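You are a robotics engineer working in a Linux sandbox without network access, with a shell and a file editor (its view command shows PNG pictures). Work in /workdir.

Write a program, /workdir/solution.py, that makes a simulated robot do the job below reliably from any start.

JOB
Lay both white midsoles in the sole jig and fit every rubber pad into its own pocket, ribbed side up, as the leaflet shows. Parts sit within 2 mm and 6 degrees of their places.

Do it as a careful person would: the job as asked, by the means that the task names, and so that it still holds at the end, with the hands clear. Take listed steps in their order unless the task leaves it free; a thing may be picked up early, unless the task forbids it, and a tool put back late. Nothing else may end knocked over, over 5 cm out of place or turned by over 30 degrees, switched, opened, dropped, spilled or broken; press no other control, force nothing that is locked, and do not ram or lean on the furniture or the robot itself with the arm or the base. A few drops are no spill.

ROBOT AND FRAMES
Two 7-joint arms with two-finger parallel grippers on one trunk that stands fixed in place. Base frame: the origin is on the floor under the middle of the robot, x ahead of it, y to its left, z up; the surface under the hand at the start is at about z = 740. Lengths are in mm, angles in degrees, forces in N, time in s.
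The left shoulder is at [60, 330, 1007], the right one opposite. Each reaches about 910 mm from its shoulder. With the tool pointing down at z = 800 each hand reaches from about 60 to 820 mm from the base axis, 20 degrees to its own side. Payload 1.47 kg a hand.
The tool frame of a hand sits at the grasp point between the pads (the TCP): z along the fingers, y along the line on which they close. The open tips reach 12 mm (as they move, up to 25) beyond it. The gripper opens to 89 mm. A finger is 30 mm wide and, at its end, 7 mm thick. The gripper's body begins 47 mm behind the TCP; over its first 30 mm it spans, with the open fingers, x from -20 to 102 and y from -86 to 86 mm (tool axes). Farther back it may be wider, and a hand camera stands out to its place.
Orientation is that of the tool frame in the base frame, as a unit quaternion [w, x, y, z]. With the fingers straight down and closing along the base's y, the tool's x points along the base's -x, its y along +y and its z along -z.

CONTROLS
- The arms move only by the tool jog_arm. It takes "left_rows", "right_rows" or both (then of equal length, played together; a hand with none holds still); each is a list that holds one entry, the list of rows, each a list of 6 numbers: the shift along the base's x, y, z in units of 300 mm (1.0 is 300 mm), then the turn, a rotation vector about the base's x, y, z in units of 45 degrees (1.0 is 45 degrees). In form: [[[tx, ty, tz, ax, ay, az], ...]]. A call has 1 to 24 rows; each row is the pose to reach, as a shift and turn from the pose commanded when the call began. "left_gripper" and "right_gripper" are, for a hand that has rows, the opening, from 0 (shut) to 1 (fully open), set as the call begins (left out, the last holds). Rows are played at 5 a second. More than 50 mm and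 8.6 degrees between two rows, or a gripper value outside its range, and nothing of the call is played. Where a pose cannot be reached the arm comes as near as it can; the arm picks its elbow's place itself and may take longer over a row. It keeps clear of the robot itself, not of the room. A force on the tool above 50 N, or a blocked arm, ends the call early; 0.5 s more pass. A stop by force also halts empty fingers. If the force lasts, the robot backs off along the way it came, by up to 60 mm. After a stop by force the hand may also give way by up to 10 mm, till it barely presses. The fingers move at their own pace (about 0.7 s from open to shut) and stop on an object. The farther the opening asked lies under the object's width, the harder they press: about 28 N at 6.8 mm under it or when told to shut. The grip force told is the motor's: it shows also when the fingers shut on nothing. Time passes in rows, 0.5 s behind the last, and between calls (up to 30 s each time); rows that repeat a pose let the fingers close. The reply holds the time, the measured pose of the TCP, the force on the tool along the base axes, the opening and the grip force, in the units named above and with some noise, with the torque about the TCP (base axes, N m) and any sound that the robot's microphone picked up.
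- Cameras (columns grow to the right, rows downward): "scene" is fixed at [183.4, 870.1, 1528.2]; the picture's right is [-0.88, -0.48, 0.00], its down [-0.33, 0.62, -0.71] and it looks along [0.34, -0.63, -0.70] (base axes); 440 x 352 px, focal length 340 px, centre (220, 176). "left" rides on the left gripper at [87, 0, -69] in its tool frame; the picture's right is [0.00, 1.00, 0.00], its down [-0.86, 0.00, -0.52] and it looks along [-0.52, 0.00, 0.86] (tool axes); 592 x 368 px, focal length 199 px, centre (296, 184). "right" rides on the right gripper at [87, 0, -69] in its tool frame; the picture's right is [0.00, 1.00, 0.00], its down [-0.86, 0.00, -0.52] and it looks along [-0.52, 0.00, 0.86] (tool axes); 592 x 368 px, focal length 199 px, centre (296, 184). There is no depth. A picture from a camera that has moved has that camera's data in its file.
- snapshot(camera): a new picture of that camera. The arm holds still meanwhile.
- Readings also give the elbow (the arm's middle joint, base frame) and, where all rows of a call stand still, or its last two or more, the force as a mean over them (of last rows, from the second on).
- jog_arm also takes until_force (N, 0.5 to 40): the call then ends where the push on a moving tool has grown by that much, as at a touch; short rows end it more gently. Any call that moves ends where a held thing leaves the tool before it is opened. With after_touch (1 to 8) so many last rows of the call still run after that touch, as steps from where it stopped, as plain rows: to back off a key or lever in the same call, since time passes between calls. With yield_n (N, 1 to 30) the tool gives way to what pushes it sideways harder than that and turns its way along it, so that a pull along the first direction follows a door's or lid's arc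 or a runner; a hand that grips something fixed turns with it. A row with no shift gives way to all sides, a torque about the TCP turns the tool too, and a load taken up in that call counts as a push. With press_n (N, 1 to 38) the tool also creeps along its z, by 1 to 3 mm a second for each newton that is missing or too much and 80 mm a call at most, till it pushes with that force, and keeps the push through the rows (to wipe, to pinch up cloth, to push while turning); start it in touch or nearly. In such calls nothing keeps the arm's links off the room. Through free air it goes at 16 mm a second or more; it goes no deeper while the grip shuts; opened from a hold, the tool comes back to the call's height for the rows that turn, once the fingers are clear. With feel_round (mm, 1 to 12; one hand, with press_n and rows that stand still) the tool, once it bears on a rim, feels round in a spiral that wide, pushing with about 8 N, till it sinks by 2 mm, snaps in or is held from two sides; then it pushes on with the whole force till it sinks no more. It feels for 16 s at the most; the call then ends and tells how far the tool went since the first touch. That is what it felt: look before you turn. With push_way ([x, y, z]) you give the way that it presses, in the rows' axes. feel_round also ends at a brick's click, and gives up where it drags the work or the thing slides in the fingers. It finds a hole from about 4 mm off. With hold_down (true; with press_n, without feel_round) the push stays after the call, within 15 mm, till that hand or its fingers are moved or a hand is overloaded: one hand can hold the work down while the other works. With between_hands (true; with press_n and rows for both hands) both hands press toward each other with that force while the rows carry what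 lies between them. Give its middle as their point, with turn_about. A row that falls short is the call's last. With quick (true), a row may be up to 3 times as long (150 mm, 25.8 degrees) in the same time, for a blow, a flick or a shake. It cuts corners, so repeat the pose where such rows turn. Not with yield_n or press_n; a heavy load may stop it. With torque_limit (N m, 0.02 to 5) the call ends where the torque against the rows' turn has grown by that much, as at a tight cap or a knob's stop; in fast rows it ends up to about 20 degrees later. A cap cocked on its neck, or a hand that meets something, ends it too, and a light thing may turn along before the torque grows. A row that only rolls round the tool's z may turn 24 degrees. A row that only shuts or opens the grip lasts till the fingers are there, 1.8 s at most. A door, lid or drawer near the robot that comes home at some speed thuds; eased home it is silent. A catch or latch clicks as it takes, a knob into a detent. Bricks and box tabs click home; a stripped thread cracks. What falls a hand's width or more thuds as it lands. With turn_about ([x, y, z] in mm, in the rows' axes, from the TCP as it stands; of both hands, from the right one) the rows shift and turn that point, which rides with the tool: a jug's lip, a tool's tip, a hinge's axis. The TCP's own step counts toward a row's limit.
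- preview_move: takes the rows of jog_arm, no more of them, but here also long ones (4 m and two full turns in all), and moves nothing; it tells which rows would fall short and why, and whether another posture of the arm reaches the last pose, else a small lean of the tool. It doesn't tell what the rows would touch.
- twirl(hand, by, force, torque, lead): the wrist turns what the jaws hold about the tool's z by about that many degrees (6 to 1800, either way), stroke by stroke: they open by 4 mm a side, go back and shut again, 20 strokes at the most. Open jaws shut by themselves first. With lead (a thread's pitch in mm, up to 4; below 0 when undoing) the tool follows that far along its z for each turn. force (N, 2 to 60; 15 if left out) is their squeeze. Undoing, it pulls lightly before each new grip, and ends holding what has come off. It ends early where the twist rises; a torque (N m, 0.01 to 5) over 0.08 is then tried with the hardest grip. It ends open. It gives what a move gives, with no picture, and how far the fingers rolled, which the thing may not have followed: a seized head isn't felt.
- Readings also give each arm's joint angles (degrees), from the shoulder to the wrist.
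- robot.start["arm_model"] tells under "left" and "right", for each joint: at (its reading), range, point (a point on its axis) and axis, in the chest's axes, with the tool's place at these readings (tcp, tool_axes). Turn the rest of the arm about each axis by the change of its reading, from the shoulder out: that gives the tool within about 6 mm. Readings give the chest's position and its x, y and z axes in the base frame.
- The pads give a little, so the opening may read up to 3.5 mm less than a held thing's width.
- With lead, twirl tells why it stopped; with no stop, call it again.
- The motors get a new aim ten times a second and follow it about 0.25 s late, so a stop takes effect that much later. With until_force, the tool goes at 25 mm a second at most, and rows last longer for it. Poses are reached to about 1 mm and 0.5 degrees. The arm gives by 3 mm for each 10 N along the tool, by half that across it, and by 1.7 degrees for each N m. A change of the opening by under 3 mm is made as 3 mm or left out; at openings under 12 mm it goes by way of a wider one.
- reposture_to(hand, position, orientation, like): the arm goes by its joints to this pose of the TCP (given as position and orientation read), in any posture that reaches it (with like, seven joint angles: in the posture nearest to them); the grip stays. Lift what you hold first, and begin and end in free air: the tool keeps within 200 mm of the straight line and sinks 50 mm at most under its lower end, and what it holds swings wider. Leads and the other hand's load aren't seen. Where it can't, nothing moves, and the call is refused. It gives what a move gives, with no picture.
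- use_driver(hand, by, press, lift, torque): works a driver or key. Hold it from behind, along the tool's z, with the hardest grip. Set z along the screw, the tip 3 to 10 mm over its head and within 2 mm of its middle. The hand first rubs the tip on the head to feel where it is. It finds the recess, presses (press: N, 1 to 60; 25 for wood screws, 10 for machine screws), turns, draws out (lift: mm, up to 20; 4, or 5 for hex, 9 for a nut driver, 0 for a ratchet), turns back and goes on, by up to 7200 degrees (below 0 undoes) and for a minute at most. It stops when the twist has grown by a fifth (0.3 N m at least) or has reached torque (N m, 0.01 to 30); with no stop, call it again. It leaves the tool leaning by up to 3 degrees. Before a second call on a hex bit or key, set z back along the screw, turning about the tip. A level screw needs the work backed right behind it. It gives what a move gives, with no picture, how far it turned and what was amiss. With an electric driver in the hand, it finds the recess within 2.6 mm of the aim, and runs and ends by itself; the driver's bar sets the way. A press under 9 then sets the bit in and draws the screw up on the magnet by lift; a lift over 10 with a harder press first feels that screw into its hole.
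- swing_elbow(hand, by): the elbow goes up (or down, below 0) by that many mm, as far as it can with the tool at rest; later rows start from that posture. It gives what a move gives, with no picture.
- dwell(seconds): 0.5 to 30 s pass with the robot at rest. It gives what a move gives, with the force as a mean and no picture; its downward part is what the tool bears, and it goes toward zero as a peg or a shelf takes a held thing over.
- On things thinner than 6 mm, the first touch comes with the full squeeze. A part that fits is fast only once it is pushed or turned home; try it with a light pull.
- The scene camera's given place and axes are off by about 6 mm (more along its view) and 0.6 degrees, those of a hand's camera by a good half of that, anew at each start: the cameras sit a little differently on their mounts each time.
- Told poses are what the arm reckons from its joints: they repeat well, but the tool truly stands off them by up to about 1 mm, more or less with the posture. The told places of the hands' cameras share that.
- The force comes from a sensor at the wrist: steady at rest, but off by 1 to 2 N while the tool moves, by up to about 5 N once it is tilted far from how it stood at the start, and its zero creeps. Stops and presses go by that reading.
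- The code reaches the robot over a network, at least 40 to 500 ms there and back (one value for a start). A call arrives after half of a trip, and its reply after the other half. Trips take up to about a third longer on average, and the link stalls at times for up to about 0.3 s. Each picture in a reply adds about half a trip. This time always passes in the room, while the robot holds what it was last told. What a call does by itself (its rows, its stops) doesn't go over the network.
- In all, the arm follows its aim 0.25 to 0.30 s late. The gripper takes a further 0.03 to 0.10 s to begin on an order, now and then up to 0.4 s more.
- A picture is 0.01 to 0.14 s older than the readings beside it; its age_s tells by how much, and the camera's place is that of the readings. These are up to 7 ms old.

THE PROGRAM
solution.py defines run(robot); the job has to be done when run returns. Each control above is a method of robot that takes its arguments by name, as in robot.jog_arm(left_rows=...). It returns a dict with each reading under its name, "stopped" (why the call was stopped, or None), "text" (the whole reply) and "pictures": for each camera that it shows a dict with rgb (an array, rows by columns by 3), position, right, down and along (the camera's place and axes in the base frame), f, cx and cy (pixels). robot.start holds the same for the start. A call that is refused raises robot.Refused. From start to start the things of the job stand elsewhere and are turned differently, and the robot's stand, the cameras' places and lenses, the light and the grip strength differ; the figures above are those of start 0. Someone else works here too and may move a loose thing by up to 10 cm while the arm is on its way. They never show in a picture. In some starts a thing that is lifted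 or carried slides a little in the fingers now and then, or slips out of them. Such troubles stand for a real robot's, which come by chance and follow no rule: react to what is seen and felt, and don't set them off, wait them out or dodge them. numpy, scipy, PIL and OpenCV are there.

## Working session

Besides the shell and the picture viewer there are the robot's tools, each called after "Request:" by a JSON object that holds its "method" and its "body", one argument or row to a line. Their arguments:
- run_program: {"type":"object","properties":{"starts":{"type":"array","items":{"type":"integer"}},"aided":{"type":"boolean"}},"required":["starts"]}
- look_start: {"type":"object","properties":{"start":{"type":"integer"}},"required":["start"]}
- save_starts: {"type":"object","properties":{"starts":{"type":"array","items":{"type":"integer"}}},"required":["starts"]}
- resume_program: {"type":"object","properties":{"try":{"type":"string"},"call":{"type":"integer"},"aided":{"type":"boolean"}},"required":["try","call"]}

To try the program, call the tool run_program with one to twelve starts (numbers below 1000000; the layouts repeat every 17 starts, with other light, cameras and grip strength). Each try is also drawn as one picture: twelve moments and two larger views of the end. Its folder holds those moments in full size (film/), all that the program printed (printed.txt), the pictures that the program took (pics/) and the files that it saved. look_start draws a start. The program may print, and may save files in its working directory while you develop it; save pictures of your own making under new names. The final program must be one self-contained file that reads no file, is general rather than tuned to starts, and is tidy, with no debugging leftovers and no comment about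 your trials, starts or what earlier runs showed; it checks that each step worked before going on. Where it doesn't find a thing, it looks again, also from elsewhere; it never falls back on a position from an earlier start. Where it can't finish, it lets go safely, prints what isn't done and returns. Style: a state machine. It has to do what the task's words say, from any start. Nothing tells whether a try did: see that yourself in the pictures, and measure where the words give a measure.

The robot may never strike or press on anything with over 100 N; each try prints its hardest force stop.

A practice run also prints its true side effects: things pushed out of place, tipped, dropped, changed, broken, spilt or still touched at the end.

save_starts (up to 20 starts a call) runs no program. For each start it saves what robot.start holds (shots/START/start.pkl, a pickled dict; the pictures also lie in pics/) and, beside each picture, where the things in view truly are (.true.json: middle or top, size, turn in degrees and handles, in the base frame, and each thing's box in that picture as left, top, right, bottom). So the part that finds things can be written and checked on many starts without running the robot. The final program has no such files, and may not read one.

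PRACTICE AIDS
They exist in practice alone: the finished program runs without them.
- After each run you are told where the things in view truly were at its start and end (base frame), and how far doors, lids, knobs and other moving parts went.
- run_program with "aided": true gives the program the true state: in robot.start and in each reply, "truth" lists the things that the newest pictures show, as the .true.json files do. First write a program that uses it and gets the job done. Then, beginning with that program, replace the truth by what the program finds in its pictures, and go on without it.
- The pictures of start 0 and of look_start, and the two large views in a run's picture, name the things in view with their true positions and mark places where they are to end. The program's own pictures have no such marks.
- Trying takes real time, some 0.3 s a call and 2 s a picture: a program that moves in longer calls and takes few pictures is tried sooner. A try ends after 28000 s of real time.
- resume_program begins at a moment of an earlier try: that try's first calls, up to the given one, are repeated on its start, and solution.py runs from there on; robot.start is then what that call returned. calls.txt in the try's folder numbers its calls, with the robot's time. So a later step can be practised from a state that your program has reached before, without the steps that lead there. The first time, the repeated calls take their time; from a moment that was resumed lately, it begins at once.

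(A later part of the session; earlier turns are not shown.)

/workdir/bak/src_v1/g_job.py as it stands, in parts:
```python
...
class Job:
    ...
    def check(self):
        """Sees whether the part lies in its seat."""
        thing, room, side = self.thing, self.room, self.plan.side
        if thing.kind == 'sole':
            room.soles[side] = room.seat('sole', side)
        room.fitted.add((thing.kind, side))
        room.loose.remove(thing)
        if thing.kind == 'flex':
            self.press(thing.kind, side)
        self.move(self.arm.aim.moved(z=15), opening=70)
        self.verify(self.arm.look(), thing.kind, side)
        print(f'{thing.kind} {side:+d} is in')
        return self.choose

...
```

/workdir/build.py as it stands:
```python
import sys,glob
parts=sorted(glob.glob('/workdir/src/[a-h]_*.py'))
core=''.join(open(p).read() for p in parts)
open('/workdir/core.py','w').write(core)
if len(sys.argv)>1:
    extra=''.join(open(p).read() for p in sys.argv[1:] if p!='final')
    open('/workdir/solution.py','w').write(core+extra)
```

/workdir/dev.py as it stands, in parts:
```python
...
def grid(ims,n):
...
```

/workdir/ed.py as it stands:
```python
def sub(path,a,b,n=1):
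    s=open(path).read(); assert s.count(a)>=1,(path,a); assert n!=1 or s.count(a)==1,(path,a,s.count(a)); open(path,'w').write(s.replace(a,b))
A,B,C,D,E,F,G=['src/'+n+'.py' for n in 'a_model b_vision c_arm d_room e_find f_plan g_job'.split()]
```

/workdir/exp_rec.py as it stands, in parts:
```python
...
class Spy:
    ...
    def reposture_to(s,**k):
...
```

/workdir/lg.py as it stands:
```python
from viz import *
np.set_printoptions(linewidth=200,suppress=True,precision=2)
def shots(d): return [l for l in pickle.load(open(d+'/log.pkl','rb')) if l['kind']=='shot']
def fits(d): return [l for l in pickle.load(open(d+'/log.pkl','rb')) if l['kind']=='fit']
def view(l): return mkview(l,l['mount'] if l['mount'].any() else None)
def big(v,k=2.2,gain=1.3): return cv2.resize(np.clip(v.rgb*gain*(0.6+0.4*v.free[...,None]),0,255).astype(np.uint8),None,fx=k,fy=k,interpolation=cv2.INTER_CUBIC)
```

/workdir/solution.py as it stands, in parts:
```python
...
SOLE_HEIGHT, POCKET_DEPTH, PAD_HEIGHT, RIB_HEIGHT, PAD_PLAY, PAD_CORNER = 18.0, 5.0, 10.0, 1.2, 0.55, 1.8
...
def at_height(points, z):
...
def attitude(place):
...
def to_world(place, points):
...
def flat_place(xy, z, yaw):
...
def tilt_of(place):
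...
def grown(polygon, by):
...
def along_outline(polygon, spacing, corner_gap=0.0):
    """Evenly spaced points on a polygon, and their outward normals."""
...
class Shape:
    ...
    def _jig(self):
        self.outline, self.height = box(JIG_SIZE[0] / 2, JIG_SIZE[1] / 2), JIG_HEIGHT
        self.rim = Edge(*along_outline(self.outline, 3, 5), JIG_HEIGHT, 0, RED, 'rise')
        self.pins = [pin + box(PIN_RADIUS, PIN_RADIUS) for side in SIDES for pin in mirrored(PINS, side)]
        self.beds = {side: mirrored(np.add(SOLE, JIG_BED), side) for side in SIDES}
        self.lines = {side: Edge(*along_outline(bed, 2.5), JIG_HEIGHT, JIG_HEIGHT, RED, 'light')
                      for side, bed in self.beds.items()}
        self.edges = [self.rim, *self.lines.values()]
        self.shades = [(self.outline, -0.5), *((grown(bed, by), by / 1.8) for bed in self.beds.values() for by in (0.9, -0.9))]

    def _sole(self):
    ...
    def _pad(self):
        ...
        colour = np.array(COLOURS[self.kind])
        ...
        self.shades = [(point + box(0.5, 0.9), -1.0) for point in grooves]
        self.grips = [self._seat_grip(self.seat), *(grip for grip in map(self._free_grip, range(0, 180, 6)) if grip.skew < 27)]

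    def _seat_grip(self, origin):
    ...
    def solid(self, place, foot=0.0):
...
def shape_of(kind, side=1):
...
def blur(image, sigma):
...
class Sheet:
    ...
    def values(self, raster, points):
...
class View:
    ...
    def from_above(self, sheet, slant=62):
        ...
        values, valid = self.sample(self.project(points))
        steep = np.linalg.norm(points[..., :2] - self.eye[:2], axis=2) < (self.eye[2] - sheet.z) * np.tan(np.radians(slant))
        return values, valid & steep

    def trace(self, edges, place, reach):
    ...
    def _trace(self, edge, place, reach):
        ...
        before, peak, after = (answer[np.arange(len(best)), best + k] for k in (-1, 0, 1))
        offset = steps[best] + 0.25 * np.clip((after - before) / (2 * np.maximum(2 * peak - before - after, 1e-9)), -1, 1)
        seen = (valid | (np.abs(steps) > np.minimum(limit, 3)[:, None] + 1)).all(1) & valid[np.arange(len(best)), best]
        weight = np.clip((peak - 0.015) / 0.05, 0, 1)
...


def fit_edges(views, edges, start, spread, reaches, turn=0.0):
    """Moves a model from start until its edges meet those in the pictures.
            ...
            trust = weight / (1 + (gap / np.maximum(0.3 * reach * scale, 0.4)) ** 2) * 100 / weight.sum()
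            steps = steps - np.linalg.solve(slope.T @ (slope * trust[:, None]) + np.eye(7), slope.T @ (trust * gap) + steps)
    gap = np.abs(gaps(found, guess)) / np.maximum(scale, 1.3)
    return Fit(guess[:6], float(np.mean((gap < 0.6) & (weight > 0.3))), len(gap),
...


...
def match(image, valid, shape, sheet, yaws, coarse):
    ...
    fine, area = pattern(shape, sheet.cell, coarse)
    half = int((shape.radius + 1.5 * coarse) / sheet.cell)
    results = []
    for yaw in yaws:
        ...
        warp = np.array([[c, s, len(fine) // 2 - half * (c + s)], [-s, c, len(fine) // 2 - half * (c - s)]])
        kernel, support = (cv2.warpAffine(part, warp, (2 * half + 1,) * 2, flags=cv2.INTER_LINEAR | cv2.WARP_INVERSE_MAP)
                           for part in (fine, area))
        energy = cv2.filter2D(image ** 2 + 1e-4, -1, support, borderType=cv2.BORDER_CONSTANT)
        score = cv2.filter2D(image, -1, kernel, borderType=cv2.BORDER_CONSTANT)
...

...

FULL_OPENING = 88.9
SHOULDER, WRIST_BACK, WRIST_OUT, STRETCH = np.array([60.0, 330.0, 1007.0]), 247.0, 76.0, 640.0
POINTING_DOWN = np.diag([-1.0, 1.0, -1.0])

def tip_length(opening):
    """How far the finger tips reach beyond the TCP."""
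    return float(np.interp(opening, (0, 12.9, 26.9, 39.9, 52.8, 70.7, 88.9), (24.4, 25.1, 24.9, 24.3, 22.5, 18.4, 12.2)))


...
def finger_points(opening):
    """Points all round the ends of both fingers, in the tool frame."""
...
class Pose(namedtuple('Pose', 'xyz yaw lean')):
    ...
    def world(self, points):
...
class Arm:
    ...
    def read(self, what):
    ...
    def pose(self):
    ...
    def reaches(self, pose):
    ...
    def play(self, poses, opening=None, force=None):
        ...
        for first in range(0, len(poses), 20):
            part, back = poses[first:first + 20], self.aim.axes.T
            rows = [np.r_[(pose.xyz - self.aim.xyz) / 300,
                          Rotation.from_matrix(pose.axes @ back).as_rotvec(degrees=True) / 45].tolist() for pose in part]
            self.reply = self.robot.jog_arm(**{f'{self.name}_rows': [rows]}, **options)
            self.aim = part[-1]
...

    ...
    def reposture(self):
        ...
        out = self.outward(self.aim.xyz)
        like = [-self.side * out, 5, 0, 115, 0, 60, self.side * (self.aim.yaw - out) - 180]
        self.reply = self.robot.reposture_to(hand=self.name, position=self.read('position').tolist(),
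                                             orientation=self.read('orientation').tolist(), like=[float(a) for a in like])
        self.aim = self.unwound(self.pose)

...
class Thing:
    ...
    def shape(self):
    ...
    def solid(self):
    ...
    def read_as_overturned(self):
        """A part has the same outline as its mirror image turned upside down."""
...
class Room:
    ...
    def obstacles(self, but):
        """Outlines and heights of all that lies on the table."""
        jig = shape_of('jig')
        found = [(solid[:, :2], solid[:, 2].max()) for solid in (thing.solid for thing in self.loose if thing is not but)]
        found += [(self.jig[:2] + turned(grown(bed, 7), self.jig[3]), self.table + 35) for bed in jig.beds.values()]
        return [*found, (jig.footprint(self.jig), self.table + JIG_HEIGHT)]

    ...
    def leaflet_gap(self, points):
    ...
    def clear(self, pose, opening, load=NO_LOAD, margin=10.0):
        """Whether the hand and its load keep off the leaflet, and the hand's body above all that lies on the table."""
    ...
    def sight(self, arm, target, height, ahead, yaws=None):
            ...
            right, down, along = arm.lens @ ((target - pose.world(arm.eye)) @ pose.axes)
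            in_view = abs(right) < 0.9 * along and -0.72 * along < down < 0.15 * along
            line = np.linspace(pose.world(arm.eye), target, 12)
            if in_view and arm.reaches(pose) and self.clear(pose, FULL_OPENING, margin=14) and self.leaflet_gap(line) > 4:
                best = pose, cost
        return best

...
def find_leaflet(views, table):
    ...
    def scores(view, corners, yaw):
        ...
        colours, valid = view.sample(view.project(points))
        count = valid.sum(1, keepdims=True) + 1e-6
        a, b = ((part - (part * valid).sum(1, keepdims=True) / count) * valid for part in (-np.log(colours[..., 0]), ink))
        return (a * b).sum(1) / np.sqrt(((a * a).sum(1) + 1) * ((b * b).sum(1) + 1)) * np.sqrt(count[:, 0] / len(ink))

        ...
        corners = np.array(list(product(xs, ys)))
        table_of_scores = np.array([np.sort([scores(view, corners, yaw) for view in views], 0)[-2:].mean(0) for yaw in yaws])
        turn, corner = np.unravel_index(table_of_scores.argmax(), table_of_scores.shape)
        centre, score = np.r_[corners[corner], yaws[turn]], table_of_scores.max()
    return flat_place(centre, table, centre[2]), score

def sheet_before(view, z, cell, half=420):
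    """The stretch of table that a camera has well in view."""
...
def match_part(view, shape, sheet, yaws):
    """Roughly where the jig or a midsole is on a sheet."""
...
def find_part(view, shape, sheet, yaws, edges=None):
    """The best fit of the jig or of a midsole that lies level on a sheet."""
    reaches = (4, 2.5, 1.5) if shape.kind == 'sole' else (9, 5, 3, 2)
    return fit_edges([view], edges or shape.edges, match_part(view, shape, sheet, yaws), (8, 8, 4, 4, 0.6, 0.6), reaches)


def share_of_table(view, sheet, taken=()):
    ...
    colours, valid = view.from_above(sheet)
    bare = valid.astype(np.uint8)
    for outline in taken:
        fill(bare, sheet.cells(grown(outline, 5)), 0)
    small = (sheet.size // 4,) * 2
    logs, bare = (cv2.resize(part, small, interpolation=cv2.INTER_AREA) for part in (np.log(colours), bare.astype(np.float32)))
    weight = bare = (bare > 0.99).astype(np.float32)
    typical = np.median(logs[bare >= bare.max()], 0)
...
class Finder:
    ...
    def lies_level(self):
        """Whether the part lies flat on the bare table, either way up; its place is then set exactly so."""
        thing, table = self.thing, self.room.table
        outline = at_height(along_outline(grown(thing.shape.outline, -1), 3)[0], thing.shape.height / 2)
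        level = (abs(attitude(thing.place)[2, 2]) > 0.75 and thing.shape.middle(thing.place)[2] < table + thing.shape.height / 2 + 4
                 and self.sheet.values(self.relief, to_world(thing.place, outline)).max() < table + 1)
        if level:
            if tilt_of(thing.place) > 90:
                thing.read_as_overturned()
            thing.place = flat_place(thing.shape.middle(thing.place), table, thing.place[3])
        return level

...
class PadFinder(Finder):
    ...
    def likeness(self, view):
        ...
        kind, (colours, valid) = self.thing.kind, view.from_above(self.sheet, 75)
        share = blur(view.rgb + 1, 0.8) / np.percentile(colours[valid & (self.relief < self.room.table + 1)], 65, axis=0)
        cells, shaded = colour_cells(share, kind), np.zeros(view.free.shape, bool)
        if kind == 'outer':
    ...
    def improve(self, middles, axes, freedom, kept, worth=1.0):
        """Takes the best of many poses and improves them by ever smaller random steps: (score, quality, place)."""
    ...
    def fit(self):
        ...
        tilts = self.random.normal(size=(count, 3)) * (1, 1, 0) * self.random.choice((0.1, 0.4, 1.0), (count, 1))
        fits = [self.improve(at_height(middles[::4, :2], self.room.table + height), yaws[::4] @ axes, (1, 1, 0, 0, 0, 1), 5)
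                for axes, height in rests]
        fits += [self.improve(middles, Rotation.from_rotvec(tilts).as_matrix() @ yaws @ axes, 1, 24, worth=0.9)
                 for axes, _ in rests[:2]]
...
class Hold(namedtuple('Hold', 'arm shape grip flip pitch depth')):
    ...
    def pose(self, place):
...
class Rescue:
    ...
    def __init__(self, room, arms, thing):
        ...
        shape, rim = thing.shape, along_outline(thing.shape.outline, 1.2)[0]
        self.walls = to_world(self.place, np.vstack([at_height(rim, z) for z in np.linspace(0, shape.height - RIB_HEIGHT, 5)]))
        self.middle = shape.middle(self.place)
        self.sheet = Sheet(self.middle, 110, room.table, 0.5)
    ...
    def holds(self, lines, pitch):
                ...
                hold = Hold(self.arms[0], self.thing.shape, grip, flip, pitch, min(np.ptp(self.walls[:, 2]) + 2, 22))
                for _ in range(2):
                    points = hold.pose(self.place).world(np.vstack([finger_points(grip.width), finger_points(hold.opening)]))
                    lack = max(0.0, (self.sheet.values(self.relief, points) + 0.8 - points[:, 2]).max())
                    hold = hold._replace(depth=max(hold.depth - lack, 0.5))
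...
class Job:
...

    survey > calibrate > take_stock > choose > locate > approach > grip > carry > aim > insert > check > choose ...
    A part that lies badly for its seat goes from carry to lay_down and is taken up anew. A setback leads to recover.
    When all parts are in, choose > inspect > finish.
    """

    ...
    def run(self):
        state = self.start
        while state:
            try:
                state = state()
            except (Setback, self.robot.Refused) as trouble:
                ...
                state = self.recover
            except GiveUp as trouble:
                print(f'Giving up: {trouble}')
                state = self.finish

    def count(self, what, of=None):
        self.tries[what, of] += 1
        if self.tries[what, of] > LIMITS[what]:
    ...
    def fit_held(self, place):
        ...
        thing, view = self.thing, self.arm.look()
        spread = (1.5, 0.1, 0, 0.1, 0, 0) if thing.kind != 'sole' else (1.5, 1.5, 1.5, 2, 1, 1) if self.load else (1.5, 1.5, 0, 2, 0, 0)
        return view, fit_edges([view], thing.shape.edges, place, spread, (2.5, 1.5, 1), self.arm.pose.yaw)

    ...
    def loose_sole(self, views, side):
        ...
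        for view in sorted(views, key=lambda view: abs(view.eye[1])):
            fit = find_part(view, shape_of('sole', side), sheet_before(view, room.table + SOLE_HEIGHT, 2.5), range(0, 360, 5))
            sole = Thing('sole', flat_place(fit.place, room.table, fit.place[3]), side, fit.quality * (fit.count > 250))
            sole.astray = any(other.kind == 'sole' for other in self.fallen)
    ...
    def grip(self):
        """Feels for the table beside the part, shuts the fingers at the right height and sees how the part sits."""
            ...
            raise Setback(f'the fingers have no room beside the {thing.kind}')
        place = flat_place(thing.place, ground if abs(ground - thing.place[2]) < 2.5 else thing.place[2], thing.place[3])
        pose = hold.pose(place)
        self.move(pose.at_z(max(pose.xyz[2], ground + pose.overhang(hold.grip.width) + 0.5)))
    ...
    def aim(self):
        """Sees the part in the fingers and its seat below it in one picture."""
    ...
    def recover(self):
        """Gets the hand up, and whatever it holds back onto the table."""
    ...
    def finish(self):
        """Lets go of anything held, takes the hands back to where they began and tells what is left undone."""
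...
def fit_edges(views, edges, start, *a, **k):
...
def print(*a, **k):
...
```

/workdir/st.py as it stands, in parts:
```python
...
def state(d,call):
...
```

```bash
cd /workdir && python - <<'E'
from ed import *
sub(A,"""        self.shades = [(self.outline, -0.5), *((grown(bed, by), by / 1.8) for bed in self.beds.values() for by in (0.9, -0.9))]
""","""        self.shades = [(self.outline, -0.5)]
        self.shades += [(grown(bed, by), by / 1.8) for bed in self.beds.values() for by in (0.9, -0.9)]
""")
sub(A,"""        self.grips = [self._seat_grip(self.seat), *(grip for grip in map(self._free_grip, range(0, 180, 6)) if grip.skew < 27)]
""","""        self.grips = [self._seat_grip(self.seat)]
        self.grips += [grip for grip in map(self._free_grip, range(0, 180, 6)) if grip.skew < 27]
""")
sub(B,"""        steep = np.linalg.norm(points[..., :2] - self.eye[:2], axis=2) < (self.eye[2] - sheet.z) * np.tan(np.radians(slant))
        return values, valid & steep
""","""        radius = (self.eye[2] - sheet.z) * np.tan(np.radians(slant))
        return values, valid & (np.linalg.norm(points[..., :2] - self.eye[:2], axis=2) < radius)
""")
sub(B,"""        offset = steps[best] + 0.25 * np.clip((after - before) / (2 * np.maximum(2 * peak - before - after, 1e-9)), -1, 1)
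""","""        bend = np.maximum(2 * peak - before - after, 1e-9)
        offset = steps[best] + 0.25 * np.clip((after - before) / (2 * bend), -1, 1)
""")
sub(B,"""            steps = steps - np.linalg.solve(slope.T @ (slope * trust[:, None]) + np.eye(7), slope.T @ (trust * gap) + steps)
""","""            stiffness = slope.T @ (slope * trust[:, None]) + np.eye(7)
            steps = steps - np.linalg.solve(stiffness, slope.T @ (trust * gap) + steps)
""")
sub(B,"""        kernel, support = (cv2.warpAffine(part, warp, (2 * half + 1,) * 2, flags=cv2.INTER_LINEAR | cv2.WARP_INVERSE_MAP)
                           for part in (fine, area))
""","""        kernel, support = (cv2.warpAffine(part, warp, (2 * half + 1,) * 2, flags=flags) for part in (fine, area))
""")
sub(B,"""    half = int((shape.radius + 1.5 * coarse) / sheet.cell)
""","""    half, flags = int((shape.radius + 1.5 * coarse) / sheet.cell), cv2.INTER_LINEAR | cv2.WARP_INVERSE_MAP
""")
sub(C,"""    return float(np.interp(opening, (0, 12.9, 26.9, 39.9, 52.8, 70.7, 88.9), (24.4, 25.1, 24.9, 24.3, 22.5, 18.4, 12.2)))
""","""    return float(np.interp(opening, *zip(*TIP_AT_OPENING.items())))
""")
sub(C,"""FULL_OPENING = 88.9
""","""FULL_OPENING = 88.9
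TIP_AT_OPENING = {0: 24.4, 12.9: 25.1, 26.9: 24.9, 39.9: 24.3, 52.8: 22.5, 70.7: 18.4, FULL_OPENING: 12.2}
""")
sub(C,"""            part, back = poses[first:first + 20], self.aim.axes.T
            rows = [np.r_[(pose.xyz - self.aim.xyz) / 300,
                          Rotation.from_matrix(pose.axes @ back).as_rotvec(degrees=True) / 45].tolist() for pose in part]
""","""            part = poses[first:first + 20]
            turns = Rotation.from_matrix([pose.axes @ self.aim.axes.T for pose in part]).as_rotvec(degrees=True)
            rows = [np.r_[(pose.xyz - self.aim.xyz) / 300, turn / 45].tolist() for pose, turn in zip(part, turns)]
""")
sub(C,"""        like = [-self.side * out, 5, 0, 115, 0, 60, self.side * (self.aim.yaw - out) - 180]
        self.reply = self.robot.reposture_to(hand=self.name, position=self.read('position').tolist(),
                                             orientation=self.read('orientation').tolist(), like=[float(a) for a in like])
""","""        like = np.array([-self.side * out, 5, 0, 115, 0, 60, self.side * (self.aim.yaw - out) - 180])
        self.reply = self.robot.reposture_to(hand=self.name, position=self.read('position').tolist(),
                                             orientation=self.read('orientation').tolist(), like=like.tolist())
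""")
sub(D,"""        jig = shape_of('jig')
        found = [(solid[:, :2], solid[:, 2].max()) for solid in (thing.solid for thing in self.loose if thing is not but)]
""","""        jig, solids = shape_of('jig'), [thing.solid for thing in self.loose if thing is not but]
        found = [(solid[:, :2], solid[:, 2].max()) for solid in solids]
""")
sub(D,"""            in_view = abs(right) < 0.9 * along and -0.72 * along < down < 0.15 * along
            line = np.linspace(pose.world(arm.eye), target, 12)
            if in_view and arm.reaches(pose) and self.clear(pose, FULL_OPENING, margin=14) and self.leaflet_gap(line) > 4:
""","""            in_view = (abs(right) < 0.9 * along and -0.72 * along < down < 0.15 * along
                       and self.leaflet_gap(np.linspace(pose.world(arm.eye), target, 12)) > 4)
            if in_view and arm.reaches(pose) and self.clear(pose, FULL_OPENING, margin=14):
""")
sub(E,"""        count = valid.sum(1, keepdims=True) + 1e-6
        a, b = ((part - (part * valid).sum(1, keepdims=True) / count) * valid for part in (-np.log(colours[..., 0]), ink))
""","""        count, dark = valid.sum(1, keepdims=True) + 1e-6, -np.log(colours[..., 0])
        a, b = ((part - (part * valid).sum(1, keepdims=True) / count) * valid for part in (dark, ink))
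""")
sub(E,"""        table_of_scores = np.array([np.sort([scores(view, corners, yaw) for view in views], 0)[-2:].mean(0) for yaw in yaws])
        turn, corner = np.unravel_index(table_of_scores.argmax(), table_of_scores.shape)
        centre, score = np.r_[corners[corner], yaws[turn]], table_of_scores.max()
""","""        grid = np.array([np.sort([scores(view, corners, yaw) for view in views], 0)[-2:].mean(0) for yaw in yaws])
        turn, corner = np.unravel_index(grid.argmax(), grid.shape)
        centre, score = np.r_[corners[corner], yaws[turn]], grid.max()
""")
sub(E,"""    return fit_edges([view], edges or shape.edges, match_part(view, shape, sheet, yaws), (8, 8, 4, 4, 0.6, 0.6), reaches)
""","""    start = match_part(view, shape, sheet, yaws)
    return fit_edges([view], edges or shape.edges, start, (8, 8, 4, 4, 0.6, 0.6), reaches)
""")
sub(E,"""    logs, bare = (cv2.resize(part, small, interpolation=cv2.INTER_AREA) for part in (np.log(colours), bare.astype(np.float32)))
""","""    logs, bare = (cv2.resize(part, small, interpolation=cv2.INTER_AREA) for part in (np.log(colours), bare))
""")
sub(E,"""    bare = valid.astype(np.uint8)
    for outline in taken:""","""    bare = valid.astype(np.float32)
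    for outline in taken:""")
sub(E,"""        thing, table = self.thing, self.room.table
        outline = at_height(along_outline(grown(thing.shape.outline, -1), 3)[0], thing.shape.height / 2)
        level = (abs(attitude(thing.place)[2, 2]) > 0.75 and thing.shape.middle(thing.place)[2] < table + thing.shape.height / 2 + 4
                 and self.sheet.values(self.relief, to_world(thing.place, outline)).max() < table + 1)
        if level:
            if tilt_of(thing.place) > 90:
                thing.read_as_overturned()
            thing.place = flat_place(thing.shape.middle(thing.place), table, thing.place[3])
""","""        thing, shape, table = self.thing, self.thing.shape, self.room.table
        middle = shape.middle(thing.place)
        outline = at_height(along_outline(grown(shape.outline, -1), 3)[0], shape.height / 2)
        level = (abs(attitude(thing.place)[2, 2]) > 0.75 and middle[2] < table + shape.height / 2 + 4
                 and self.sheet.values(self.relief, to_world(thing.place, outline)).max() < table + 1)
        if level:
            if tilt_of(thing.place) > 90:
                thing.read_as_overturned()
            thing.place = flat_place(middle, table, thing.place[3])
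""")
sub(E,"""        share = blur(view.rgb + 1, 0.8) / np.percentile(colours[valid & (self.relief < self.room.table + 1)], 65, axis=0)
""","""        table = np.percentile(colours[valid & (self.relief < self.room.table + 1)], 65, axis=0)
        share = blur(view.rgb + 1, 0.8) / table
""")
sub(E,"""        fits = [self.improve(at_height(middles[::4, :2], self.room.table + height), yaws[::4] @ axes, (1, 1, 0, 0, 0, 1), 5)
                for axes, height in rests]
""","""        spots, level = middles[::4, :2], (1, 1, 0, 0, 0, 1)
        fits = [self.improve(at_height(spots, self.room.table + height), yaws[::4] @ axes, level, 5)
                for axes, height in rests]
""")
sub(F,"""        self.walls = to_world(self.place, np.vstack([at_height(rim, z) for z in np.linspace(0, shape.height - RIB_HEIGHT, 5)]))
""","""        levels = np.linspace(0, shape.height - RIB_HEIGHT, 5)
        self.walls = to_world(self.place, np.vstack([at_height(rim, z) for z in levels]))
""")
sub(F,"""                for _ in range(2):
                    points = hold.pose(self.place).world(np.vstack([finger_points(grip.width), finger_points(hold.opening)]))
""","""                fingers = np.vstack([finger_points(grip.width), finger_points(hold.opening)])
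                for _ in range(2):
                    points = hold.pose(self.place).world(fingers)
""")
sub(G,"""        spread = (1.5, 0.1, 0, 0.1, 0, 0) if thing.kind != 'sole' else (1.5, 1.5, 1.5, 2, 1, 1) if self.load else (1.5, 1.5, 0, 2, 0, 0)
""","""        if thing.kind == 'sole':
            spread = (1.5, 1.5, 1.5, 2, 1, 1) if self.load else (1.5, 1.5, 0, 2, 0, 0)
        else:
            spread = (1.5, 0.1, 0, 0.1, 0, 0)
""")
sub(G,"""            fit = find_part(view, shape_of('sole', side), sheet_before(view, room.table + SOLE_HEIGHT, 2.5), range(0, 360, 5))
""","""            sheet = sheet_before(view, room.table + SOLE_HEIGHT, 2.5)
            fit = find_part(view, shape_of('sole', side), sheet, range(0, 360, 5))
""")
sub(G,"""        place = flat_place(thing.place, ground if abs(ground - thing.place[2]) < 2.5 else thing.place[2], thing.place[3])
""","""        foot = ground if abs(ground - thing.place[2]) < 2.5 else thing.place[2]
        place = flat_place(thing.place, foot, thing.place[3])
""")
sub(G,'''    survey > calibrate > take_stock > choose > locate > approach > grip > carry > aim > insert > check > choose ...
    A part that lies badly for its seat goes from carry to lay_down and is taken up anew. A setback leads to recover.
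    When all parts are in, choose > inspect > finish.
''','''    At first:                      start > survey > calibrate > take_stock > choose
    Each part:                     choose > locate (> gauge_bed) > approach > grip > carry > aim > insert > check
    One that lies badly for that:  ... grip > carry > lay_down > choose
    One that has fallen:           choose > search > locate, check, topple, or rescue > carry > lay_down
    After a setback:               recover > choose, or carry > lay_down with what the hand still holds
    When all parts are in:         choose > inspect > finish
''')
sub(G,'''            except GiveUp as trouble:
''','''            except (ArithmeticError, LookupError, ValueError, cv2.error) as trouble:
                print(f'{state.__name__}: what was measured makes no sense ({trouble})')
                state, self.survey_due = self.recover, True
            except GiveUp as trouble:
''')
E
python build.py final; awk 'length>120' solution.py | wc -l; python -c "import ast;ast.parse(open('solution.py').read())"; timeout 500 python t10.py 0 q | cut -c1-100 | awk '{printf "%s; ", $0}'; python t44.py 2>&1 | tail -3 | cut -c1-200
```

```text
0
0 [590. 160. -90.] 14 8 ; 1 [590.  10. -90.] 14 5 ; 2 [590. 110. -90.] 14 4 ; 3 [590. 160. -90.] 14 4 ; 4 [590. -40. -90.] 14 9 ; 5 [590. -40. -90.] 14 7 ; 6 [ 627.  130. -174.] 14 6 ; 7 [590.  10. -90.] 14 8 ; 8 [640.  60. -90.] 14 9 ; 9 [590. -40. -90.] 14 5 ; 10 [590.  60. -90.] 14 8 ; 11 [590. -40. -90.] 14 5 ; 12 [590.  10. -90.] 14 10 ; 13 [640.  10. -90.] 14 15 ; 14 [590.  60. -90.] 14 9 ; 15 [590.  60. -90.] 14 3 ; 16 [590.  60. -90.] 14 4 ; 028_start24 206 outer 2 0.046 0.69 0.35 0.02 1.2 -180
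028_start26 294 toe 1 0.055 0.96 0.05 0.37 3.2 1
298 q 0.9362751677852349 margin<0.09 0.06711409395973154 t 0.6164897552272618
```

```bash
cd /workdir && python - <<'E'
from ed import *
sub(G,'''        while state:
            try:
''','''        while state != self.finish:
            try:
''')
sub(G,'''                state = self.finish

    def count''','''                state = self.finish
        self.finish()

    def count''')
E
python build.py final; sed -n '/^class Job/,/def count/p' solution.py; grep -n "open(\|pickle\|truth\|TODO\|debug" solution.py
```

```text
class Job:
    """The state machine: each state is a method that returns the next one.

    At first:                      start > survey > calibrate > take_stock > choose
    Each part:                     choose > locate (> gauge_bed) > approach > grip > carry > aim > insert > check
    One that lies badly for that:  ... grip > carry > lay_down > choose
    One that has fallen:           choose > search > locate, check, topple, or rescue > carry > lay_down
    After a setback:               recover > choose, or carry > lay_down with what the hand still holds
    When all parts are in:         choose > inspect > finish
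    """

    def __init__(self, robot):
        self.robot, self.room = robot, Room()
        self.arms = [Arm(robot, name) for name in ('left', 'right')]
        self.arm, self.parked, self.uncalibrated = self.arms[0], set(), list(self.arms)
        self.survey_views, self.decoys, self.fallen, self.tries = [], [], [], Counter()
        self.thing = self.plan = self.load = None
        self.grip_width, self.balks, self.survey_due = 0.0, 0, True

    def run(self):
        state = self.start
        while state != self.finish:
            try:
                state = state()
            except (Setback, self.robot.Refused) as trouble:
                print(f'{state.__name__}: {trouble}')
                state = self.recover
            except (ArithmeticError, LookupError, ValueError, cv2.error) as trouble:
                print(f'{state.__name__}: what was measured makes no sense ({trouble})')
                state, self.survey_due = self.recover, True
            except GiveUp as trouble:
                print(f'Giving up: {trouble}')
                state = self.finish
        self.finish()

    def count(self, what, of=None):
```

Request:
{"method": "run_program", "body": {
  "starts": [100,101,102,103,104,105]
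}}

```text
start 100: the program ran to its end; ended at 719 s after 397 calls; force stops 0; side effects: none; picture: runs/033_start100/film.png
truly, at the start (base frame, mm): sole jig middle [590.0, 60.0, 753.0], turned -90.0 degrees; midsole middle [557.0, 248.0, 749.0], turned -95.0 degrees; heel pad middle [648.0, 354.0, 745.0], turned 38.0 degrees; arch plate middle [342.0, 341.0, 745.0], turned 69.0 degrees; inner ball pad middle [599.0, -240.0, 745.0], turned -62.0 degrees; outer ball pad middle [665.0, 456.0, 745.0], turned 64.0 degrees; flex pad middle [649.0, -315.0, 745.0], turned 14.0 degrees; toe pad middle [514.0, 357.0, 745.0], turned 40.0 degrees; midsole middle [598.0, -136.0, 749.0], turned -82.0 degrees; heel pad middle [805.0, -278.0, 745.0], turned -45.0 degrees; arch plate middle [503.0, -228.0, 745.0], turned -75.0 degrees; inner ball pad middle [720.0, 392.0, 745.0], turned -152.0 degrees; outer ball pad middle [459.0, -326.0, 745.0], turned 24.0 degrees; flex pad middle [540.0, 438.0, 745.0], turned 91.0 degrees; toe pad middle [358.0, -15.0, 745.0], turned -8.0 degrees
truly, at the end (base frame, mm): sole jig middle [590.0, 60.0, 753.0], turned -90.0 degrees; midsole middle [593.0, 115.0, 761.0], turned -90.0 degrees; heel pad middle [518.0, 117.0, 770.0], turned -90.0 degrees; arch plate middle [574.0, 120.0, 770.0], turned -90.0 degrees; inner ball pad middle [631.0, 96.0, 770.0], turned -90.0 degrees; outer ball pad middle [622.0, 133.0, 770.0], turned -91.0 degrees; flex pad middle [654.0, 114.0, 770.0], turned -91.0 degrees; toe pad middle [678.0, 113.0, 770.0], turned -91.0 degrees; midsole middle [593.0, 6.0, 761.0], turned -91.0 degrees; heel pad middle [517.0, 5.0, 770.0], turned -90.0 degrees; arch plate middle [574.0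, 0.0, 770.0], turned -90.0 degrees; inner ball pad middle [632.0, 23.0, 770.0], turned -90.0 degrees; outer ball pad middle [622.0, -14.0, 770.0], turned -90.0 degrees; flex pad middle [654.0, 5.0, 770.0], turned -91.0 degrees; toe pad middle [678.0, 6.0, 770.0], turned -90.0 degrees
approach: the sole is no longer where it was
sole +1 is in
sole -1 is in
arch -1 is in
arch +1 is in
heel +1 is in
heel -1 is in
outer -1 is in
outer +1 is in
inner -1 is in
inner +1 is in
toe -1 is in
toe +1 is in
flex -1 is in
flex +1 is in
All parts are in their places.

start 101: the program ran to its end; ended at 779 s after 403 calls; force stops 0; side effects: none; picture: runs/033_start101/film.png
truly, at the start (base frame, mm): sole jig middle [590.0, 60.0, 753.0], turned -90.0 degrees; midsole middle [580.0, 253.0, 749.0], turned -92.0 degrees; heel pad middle [588.0, 436.0, 745.0], turned 133.0 degrees; arch plate middle [481.0, 372.0, 745.0], turned 122.0 degrees; inner ball pad middle [682.0, -243.0, 745.0], turned 102.0 degrees; outer ball pad middle [439.0, 268.0, 745.0], turned 82.0 degrees; flex pad middle [500.0, -269.0, 745.0], turned 41.0 degrees; toe pad middle [810.0, 387.0, 745.0], turned 11.0 degrees; midsole middle [616.0, -120.0, 749.0], turned -94.0 degrees; heel pad middle [387.0, -153.0, 745.0], turned 69.0 degrees; arch plate middle [392.0, -221.0, 745.0], turned -115.0 degrees; inner ball pad middle [709.0, 389.0, 745.0], turned 86.0 degrees; outer ball pad middle [756.0, -270.0, 745.0], turned 23.0 degrees; flex pad middle [379.0, 484.0, 745.0], turned -146.0 degrees; toe pad middle [843.0, -177.0, 745.0], turned 172.0 degrees; leaflet middle [866.0, 87.0, 873.0], turned -97.0 degrees
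truly, at the end (base frame, mm): sole jig middle [590.0, 60.0, 753.0], turned -90.0 degrees; midsole middle [593.0, 114.0, 761.0], turned -90.0 degrees; heel pad middle [517.0, 115.0, 770.0], turned -89.0 degrees; arch plate middle [574.0, 119.0, 770.0], turned -90.0 degrees; inner ball pad middle [631.0, 96.0, 770.0], turned -89.0 degrees; outer ball pad middle [622.0, 133.0, 770.0], turned -89.0 degrees; flex pad middle [654.0, 115.0, 770.0], turned -90.0 degrees; toe pad middle [677.0, 114.0, 770.0], turned -90.0 degrees; midsole middle [593.0, 5.0, 761.0], turned -90.0 degrees; heel pad middle [517.0, 3.0, 770.0], turned -90.0 degrees; arch plate middle [573.0, -1.0, 770.0], turned -90.0 degrees; inner ball pad middle [631.0, 23.0, 770.0], turned -89.0 degrees; outer ball pad middle [623.0, -14.0, 770.0], turned -90.0 degrees; flex pad middle [654.0, 5.0, 770.0], turned -90.0 degrees; toe pad middle [677.0, 6.0, 770.0], turned -89.0 degrees; leaflet middle [866.0, 87.0, 873.0], turned -97.0 degrees
sole -1 is in
sole +1 is in
arch +1 is in
arch -1 is in
heel -1 is in
heel +1 is in
outer +1 is in
outer -1 is in
inner +1 is in
inner -1 is in
toe +1 is in
toe -1 is in
flex +1 is in
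flex -1 is in
All parts are in their places.

start 102: the program ran to its end; ended at 902 s after 454 calls; force stops 0; side effects: none; picture: runs/033_start102/film.png
truly, at the start (base frame, mm): sole jig middle [590.0, 160.0, 753.0], turned -90.0 degrees; midsole middle [596.0, 399.0, 749.0], turned -91.0 degrees; heel pad middle [743.0, 335.0, 745.0], turned 177.0 degrees; arch plate middle [451.0, 467.0, 745.0], turned -98.0 degrees; inner ball pad middle [855.0, -191.0, 745.0], turned -113.0 degrees; outer ball pad middle [522.0, 590.0, 745.0], turned 97.0 degrees; flex pad middle [681.0, -231.0, 745.0], turned 11.0 degrees; toe pad middle [536.0, 523.0, 745.0], turned -37.0 degrees; midsole middle [615.0, -32.0, 749.0], turned -97.0 degrees; heel pad middle [706.0, -142.0, 745.0], turned -112.0 degrees; arch plate middle [457.0, -59.0, 745.0], turned -91.0 degrees; inner ball pad middle [750.0, 405.0, 745.0], turned 122.0 degrees; outer ball pad middle [778.0, -110.0, 745.0], turned 101.0 degrees; flex pad middle [322.0, 522.0, 745.0], turned 160.0 degrees; toe pad middle [485.0, -160.0, 745.0], turned 137.0 degrees
truly, at the end (base frame, mm): sole jig middle [590.0, 160.0, 753.0], turned -90.0 degrees; midsole middle [593.0, 214.0, 761.0], turned -90.0 degrees; heel pad middle [517.0, 215.0, 770.0], turned -90.0 degrees; arch plate middle [574.0, 220.0, 770.0], turned -90.0 degrees; inner ball pad middle [630.0, 196.0, 770.0], turned -90.0 degrees; outer ball pad middle [622.0, 233.0, 770.0], turned -90.0 degrees; flex pad middle [654.0, 214.0, 770.0], turned -90.0 degrees; toe pad middle [678.0, 213.0, 770.0], turned -90.0 degrees; midsole middle [593.0, 105.0, 761.0], turned -90.0 degrees; heel pad middle [517.0, 103.0, 770.0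], turned -90.0 degrees; arch plate middle [574.0, 99.0, 770.0], turned -90.0 degrees; inner ball pad middle [631.0, 123.0, 770.0], turned -89.0 degrees; outer ball pad middle [623.0, 86.0, 770.0], turned -90.0 degrees; flex pad middle [654.0, 106.0, 770.0], turned -90.0 degrees; toe pad middle [677.0, 106.0, 770.0], turned -90.0 degrees
sole -1 is in
sole +1 is in
arch +1 is in
arch -1 is in
heel -1 is in
carry: the left hand stopped on its way (stopped in row 4 (left hand): the held thing left the tool; the commanded pose is now the measured one)
heel +1 is in
outer +1 is in
outer -1 is in
inner +1 is in
inner -1 is in
toe +1 is in
aim: the toe has slid in the fingers
toe -1 is in
flex +1 is in
flex -1 is in
All parts are in their places.

start 103: the program ran to its end; ended at 799 s after 400 calls; force stops 0; side effects: none; picture: runs/033_start103/film.png
truly, at the start (base frame, mm): sole jig middle [590.0, 10.0, 753.0], turned -90.0 degrees; midsole middle [562.0, 200.0, 749.0], turned -79.0 degrees; heel pad middle [715.0, 206.0, 745.0], turned -13.0 degrees; arch plate middle [702.0, 308.0, 745.0], turned 170.0 degrees; inner ball pad middle [619.0, -333.0, 745.0], turned -120.0 degrees; outer ball pad middle [597.0, 344.0, 745.0], turned 62.0 degrees; flex pad middle [704.0, -361.0, 745.0], turned 23.0 degrees; toe pad middle [363.0, 187.0, 745.0], turned 69.0 degrees; midsole middle [611.0, -176.0, 749.0], turned -95.0 degrees; heel pad middle [765.0, -276.0, 745.0], turned 96.0 degrees; arch plate middle [550.0, -283.0, 745.0], turned -58.0 degrees; inner ball pad middle [442.0, 354.0, 745.0], turned -91.0 degrees; outer ball pad middle [755.0, -11.0, 745.0], turned 160.0 degrees; flex pad middle [768.0, 319.0, 745.0], turned -79.0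 degrees; toe pad middle [889.0, -348.0, 745.0], turned 83.0 degrees; leaflet middle [889.0, 10.0, 873.0], turned -90.0 degrees
truly, at the end (base frame, mm): sole jig middle [590.0, 10.0, 753.0], turned -90.0 degrees; midsole middle [593.0, 63.0, 761.0], turned -90.0 degrees; heel pad middle [517.0, 65.0, 770.0], turned -90.0 degrees; arch plate middle [573.0, 69.0, 770.0], turned -90.0 degrees; inner ball pad middle [630.0, 45.0, 770.0], turned -90.0 degrees; outer ball pad middle [621.0, 82.0, 770.0], turned -91.0 degrees; flex pad middle [654.0, 64.0, 770.0], turned -90.0 degrees; toe pad middle [677.0, 63.0, 770.0], turned -91.0 degrees; midsole middle [593.0, -45.0, 761.0], turned -89.0 degrees; heel pad middle [517.0, -48.0, 770.0], turned -89.0 degrees; arch plate middle [574.0, -51.0, 770.0], turned -89.0 degrees; inner ball pad middle [630.0, -27.0, 770.0], turned -89.0 degrees; outer ball pad middle [622.0, -64.0, 770.0], turned -89.0 degrees; flex pad middle [654.0, -44.0, 770.0], turned -89.0 degrees; toe pad middle [677.0, -43.0, 770.0], turned -90.0 degrees; leaflet middle [889.0, 10.0, 873.0], turned -90.0 degrees
sole -1 is in
sole +1 is in
arch +1 is in
arch -1 is in
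heel -1 is in
heel +1 is in
outer +1 is in
outer -1 is in
inner +1 is in
inner -1 is in
toe +1 is in
toe -1 is in
flex +1 is in
flex -1 is in
All parts are in their places.

start 104: the program ran to its end; ended at 988 s after 439 calls; force stops 0; side effects: none; picture: runs/033_start104/film.png
truly, at the start (base frame, mm): sole jig middle [590.0, 110.0, 753.0], turned -90.0 degrees; midsole middle [590.0, 302.0, 749.0], turned -93.0 degrees; heel pad middle [636.0, 399.0, 745.0], turned 22.0 degrees; arch plate middle [522.0, 514.0, 745.0], turned -96.0 degrees; inner ball pad middle [380.0, 127.0, 745.0], turned 28.0 degrees; outer ball pad middle [743.0, 338.0, 745.0], turned -128.0 degrees; flex pad middle [563.0, -281.0, 745.0], turned -7.0 degrees; toe pad middle [600.0, 543.0, 745.0], turned 37.0 degrees; midsole middle [478.0, -93.0, 749.0], turned -89.0 degrees; heel pad middle [409.0, -247.0, 745.0], turned -34.0 degrees; arch plate middle [635.0, -132.0, 745.0], turned -57.0 degrees; inner ball pad middle [750.0, 424.0, 745.0], turned 42.0 degrees; outer ball pad middle [757.0, -161.0, 745.0], turned 38.0 degrees; flex pad middle [327.0, 282.0, 745.0], turned 147.0 degrees; toe pad middle [893.0, -174.0, 745.0], turned -143.0 degrees
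truly, at the end (base frame, mm): sole jig middle [590.0, 110.0, 753.0], turned -90.0 degrees; midsole middle [593.0, 164.0, 761.0], turned -90.0 degrees; heel pad middle [517.0, 166.0, 770.0], turned -90.0 degrees; arch plate middle [574.0, 169.0, 770.0], turned -90.0 degrees; inner ball pad middle [630.0, 146.0, 770.0], turned -90.0 degrees; outer ball pad middle [622.0, 183.0, 770.0], turned -90.0 degrees; flex pad middle [653.0, 164.0, 770.0], turned -90.0 degrees; toe pad middle [677.0, 163.0, 770.0], turned -91.0 degrees; midsole middle [593.0, 56.0, 761.0], turned -90.0 degrees; heel pad middle [516.0, 54.0, 770.0], turned -89.0 degrees; arch plate middle [573.0, 50.0, 770.0], turned -89.0 degrees; inner ball pad middle [630.0, 74.0, 770.0], turned -90.0 degrees; outer ball pad middle [622.0, 37.0, 770.0], turned -89.0 degrees; flex pad middle [654.0, 56.0, 770.0], turned -90.0 degrees; toe pad middle [677.0, 57.0, 770.0], turned -89.0 degrees
sole +1 is in
sole -1 is in
arch -1 is in
arch +1 is in
heel +1 is in
heel -1 is in
outer -1 is in
outer +1 is in
inner -1 is in
inner +1 is in
approach: the toe is no longer where it was
locate: no toe where one was expected
carry: the left hand stopped on its way (stopped in row 6 (left hand): the held thing left the tool; the commanded pose is now the measured one)
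toe +1 is in
toe -1 is in
insert: the left hand stopped on its way (stopped in row 3 (left hand): the held thing left the tool; the commanded pose is now the measured one)
flex +1 is in
flex -1 is in
All parts are in their places.

start 105: the program ran to its end; ended at 1035 s after 475 calls; force stops 0; side effects: none; picture: runs/033_start105/film.png
truly, at the start (base frame, mm): sole jig middle [590.0, 160.0, 753.0], turned -90.0 degrees; midsole middle [608.0, 340.0, 749.0], turned -94.0 degrees; heel pad middle [595.0, 474.0, 745.0], turned 156.0 degrees; arch plate middle [489.0, 475.0, 745.0], turned 17.0 degrees; inner ball pad middle [812.0, -92.0, 745.0], turned 128.0 degrees; outer ball pad middle [355.0, 389.0, 745.0], turned 25.0 degrees; flex pad middle [710.0, -132.0, 745.0], turned 2.0 degrees; toe pad middle [613.0, 601.0, 745.0], turned 69.0 degrees; midsole middle [497.0, -30.0, 749.0], turned -86.0 degrees; heel pad middle [713.0, -208.0, 745.0], turned -59.0 degrees; arch plate middle [494.0, -136.0, 745.0], turned -95.0 degrees; inner ball pad middle [448.0, 589.0, 745.0], turned -67.0 degrees; outer ball pad middle [425.0, -147.0, 745.0], turned 134.0 degrees; flex pad middle [785.0, 516.0, 745.0], turned 152.0 degrees; toe pad middle [608.0, -170.0, 745.0], turned -93.0 degrees
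truly, at the end (base frame, mm): sole jig middle [590.0, 160.0, 753.0], turned -90.0 degrees; midsole middle [593.0, 214.0, 761.0], turned -90.0 degrees; heel pad middle [517.0, 216.0, 770.0], turned -90.0 degrees; arch plate middle [574.0, 220.0, 770.0], turned -90.0 degrees; inner ball pad middle [631.0, 197.0, 770.0], turned -90.0 degrees; outer ball pad middle [622.0, 233.0, 770.0], turned -90.0 degrees; flex pad middle [654.0, 214.0, 770.0], turned -90.0 degrees; toe pad middle [678.0, 213.0, 770.0], turned -91.0 degrees; midsole middle [593.0, 105.0, 761.0], turned -90.0 degrees; heel pad middle [517.0, 103.0, 770.0], turned -90.0 degrees; arch plate middle [574.0, 99.0, 770.0], turned -90.0 degrees; inner ball pad middle [631.0, 123.0, 770.0], turned -89.0 degrees; outer ball pad middle [622.0, 86.0, 770.0], turned -90.0 degrees; flex pad middle [654.0, 105.0, 770.0], turned -90.0 degrees; toe pad middle [677.0, 106.0, 770.0], turned -89.0 degrees
calibrate: the jig is not where it was seen
calibrate: the jig is not where it was seen
sole +1 is in
sole -1 is in
arch -1 is in
arch +1 is in
heel +1 is in
heel -1 is in
outer -1 is in
outer +1 is in
inner -1 is in
inner +1 is in
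toe -1 is in
toe +1 is in
flex -1 is in
flex +1 is in
All parts are in their places.
```

```bash
cd /workdir && sed -n 1,110p runs/033_start105/calls.txt | cut -c1-110 | grep -n "snapshot\|until" | head -50; ls runs/033_start105/pics | head -50 | tr '\n' ' '
```

```text
10:10 16.7 s snapshot
12:12 20.3 s snapshot
14:14 24.2 s snapshot
16:16 27.8 s snapshot
20:20 36.1 s snapshot
22:22 39.7 s snapshot
24:24 43.6 s snapshot
26:26 47.2 s snapshot
29:29 63.0 s snapshot
31:31 67.6 s snapshot
33:33 72.5 s snapshot
35:35 77.0 s snapshot
41:41 91.4 s snapshot
43:43 95.0 s snapshot
45:45 98.9 s snapshot
47:47 102.5 s snapshot
52:52 118.1 s snapshot
54:54 121.6 s snapshot
56:56 125.7 s snapshot
58:58 129.3 s snapshot
63:63 146.3 s snapshot
65:65 150.9 s snapshot
67:67 155.8 s snapshot
69:69 160.3 s snapshot
75:75 175.6 s snapshot
77:77 179.1 s snapshot
79:79 183.1 s snapshot
81:81 186.6 s snapshot
86:86 202.4 s snapshot
88:88 206.0 s snapshot
90:90 210.0 s snapshot
92:92 213.5 s snapshot
95:95 226.9 s snapshot
97:97 232.0 s snapshot
99:99 236.8 s snapshot
101:101 241.9 s snapshot
109:109 263.2 s snapshot
000_left.json 000_left.png 000_right.json 000_right.png 000_scene.json 000_scene.png 013_left.json 013_left.png 015_left.json 015_left.png 018_left.json 018_left.png 020_left.json 020_left.png 026_right.json 026_right.png 028_right.json 028_right.png 031_right.json 031_right.png 033_right.json 033_right.png 037_right.json 037_right.png 040_right.json 040_right.png 042_right.json 042_right.png 045_right.json 045_right.png 054_left.json 054_left.png 056_left.json 056_left.png 059_left.json 059_left.png 061_left.json 061_left.png 068_right.json 068_right.png 071_right.json 071_right.png 073_right.json 073_right.png 076_right.json 076_right.png 083_right.json 083_right.png 085_right.json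 085_right.png 
```

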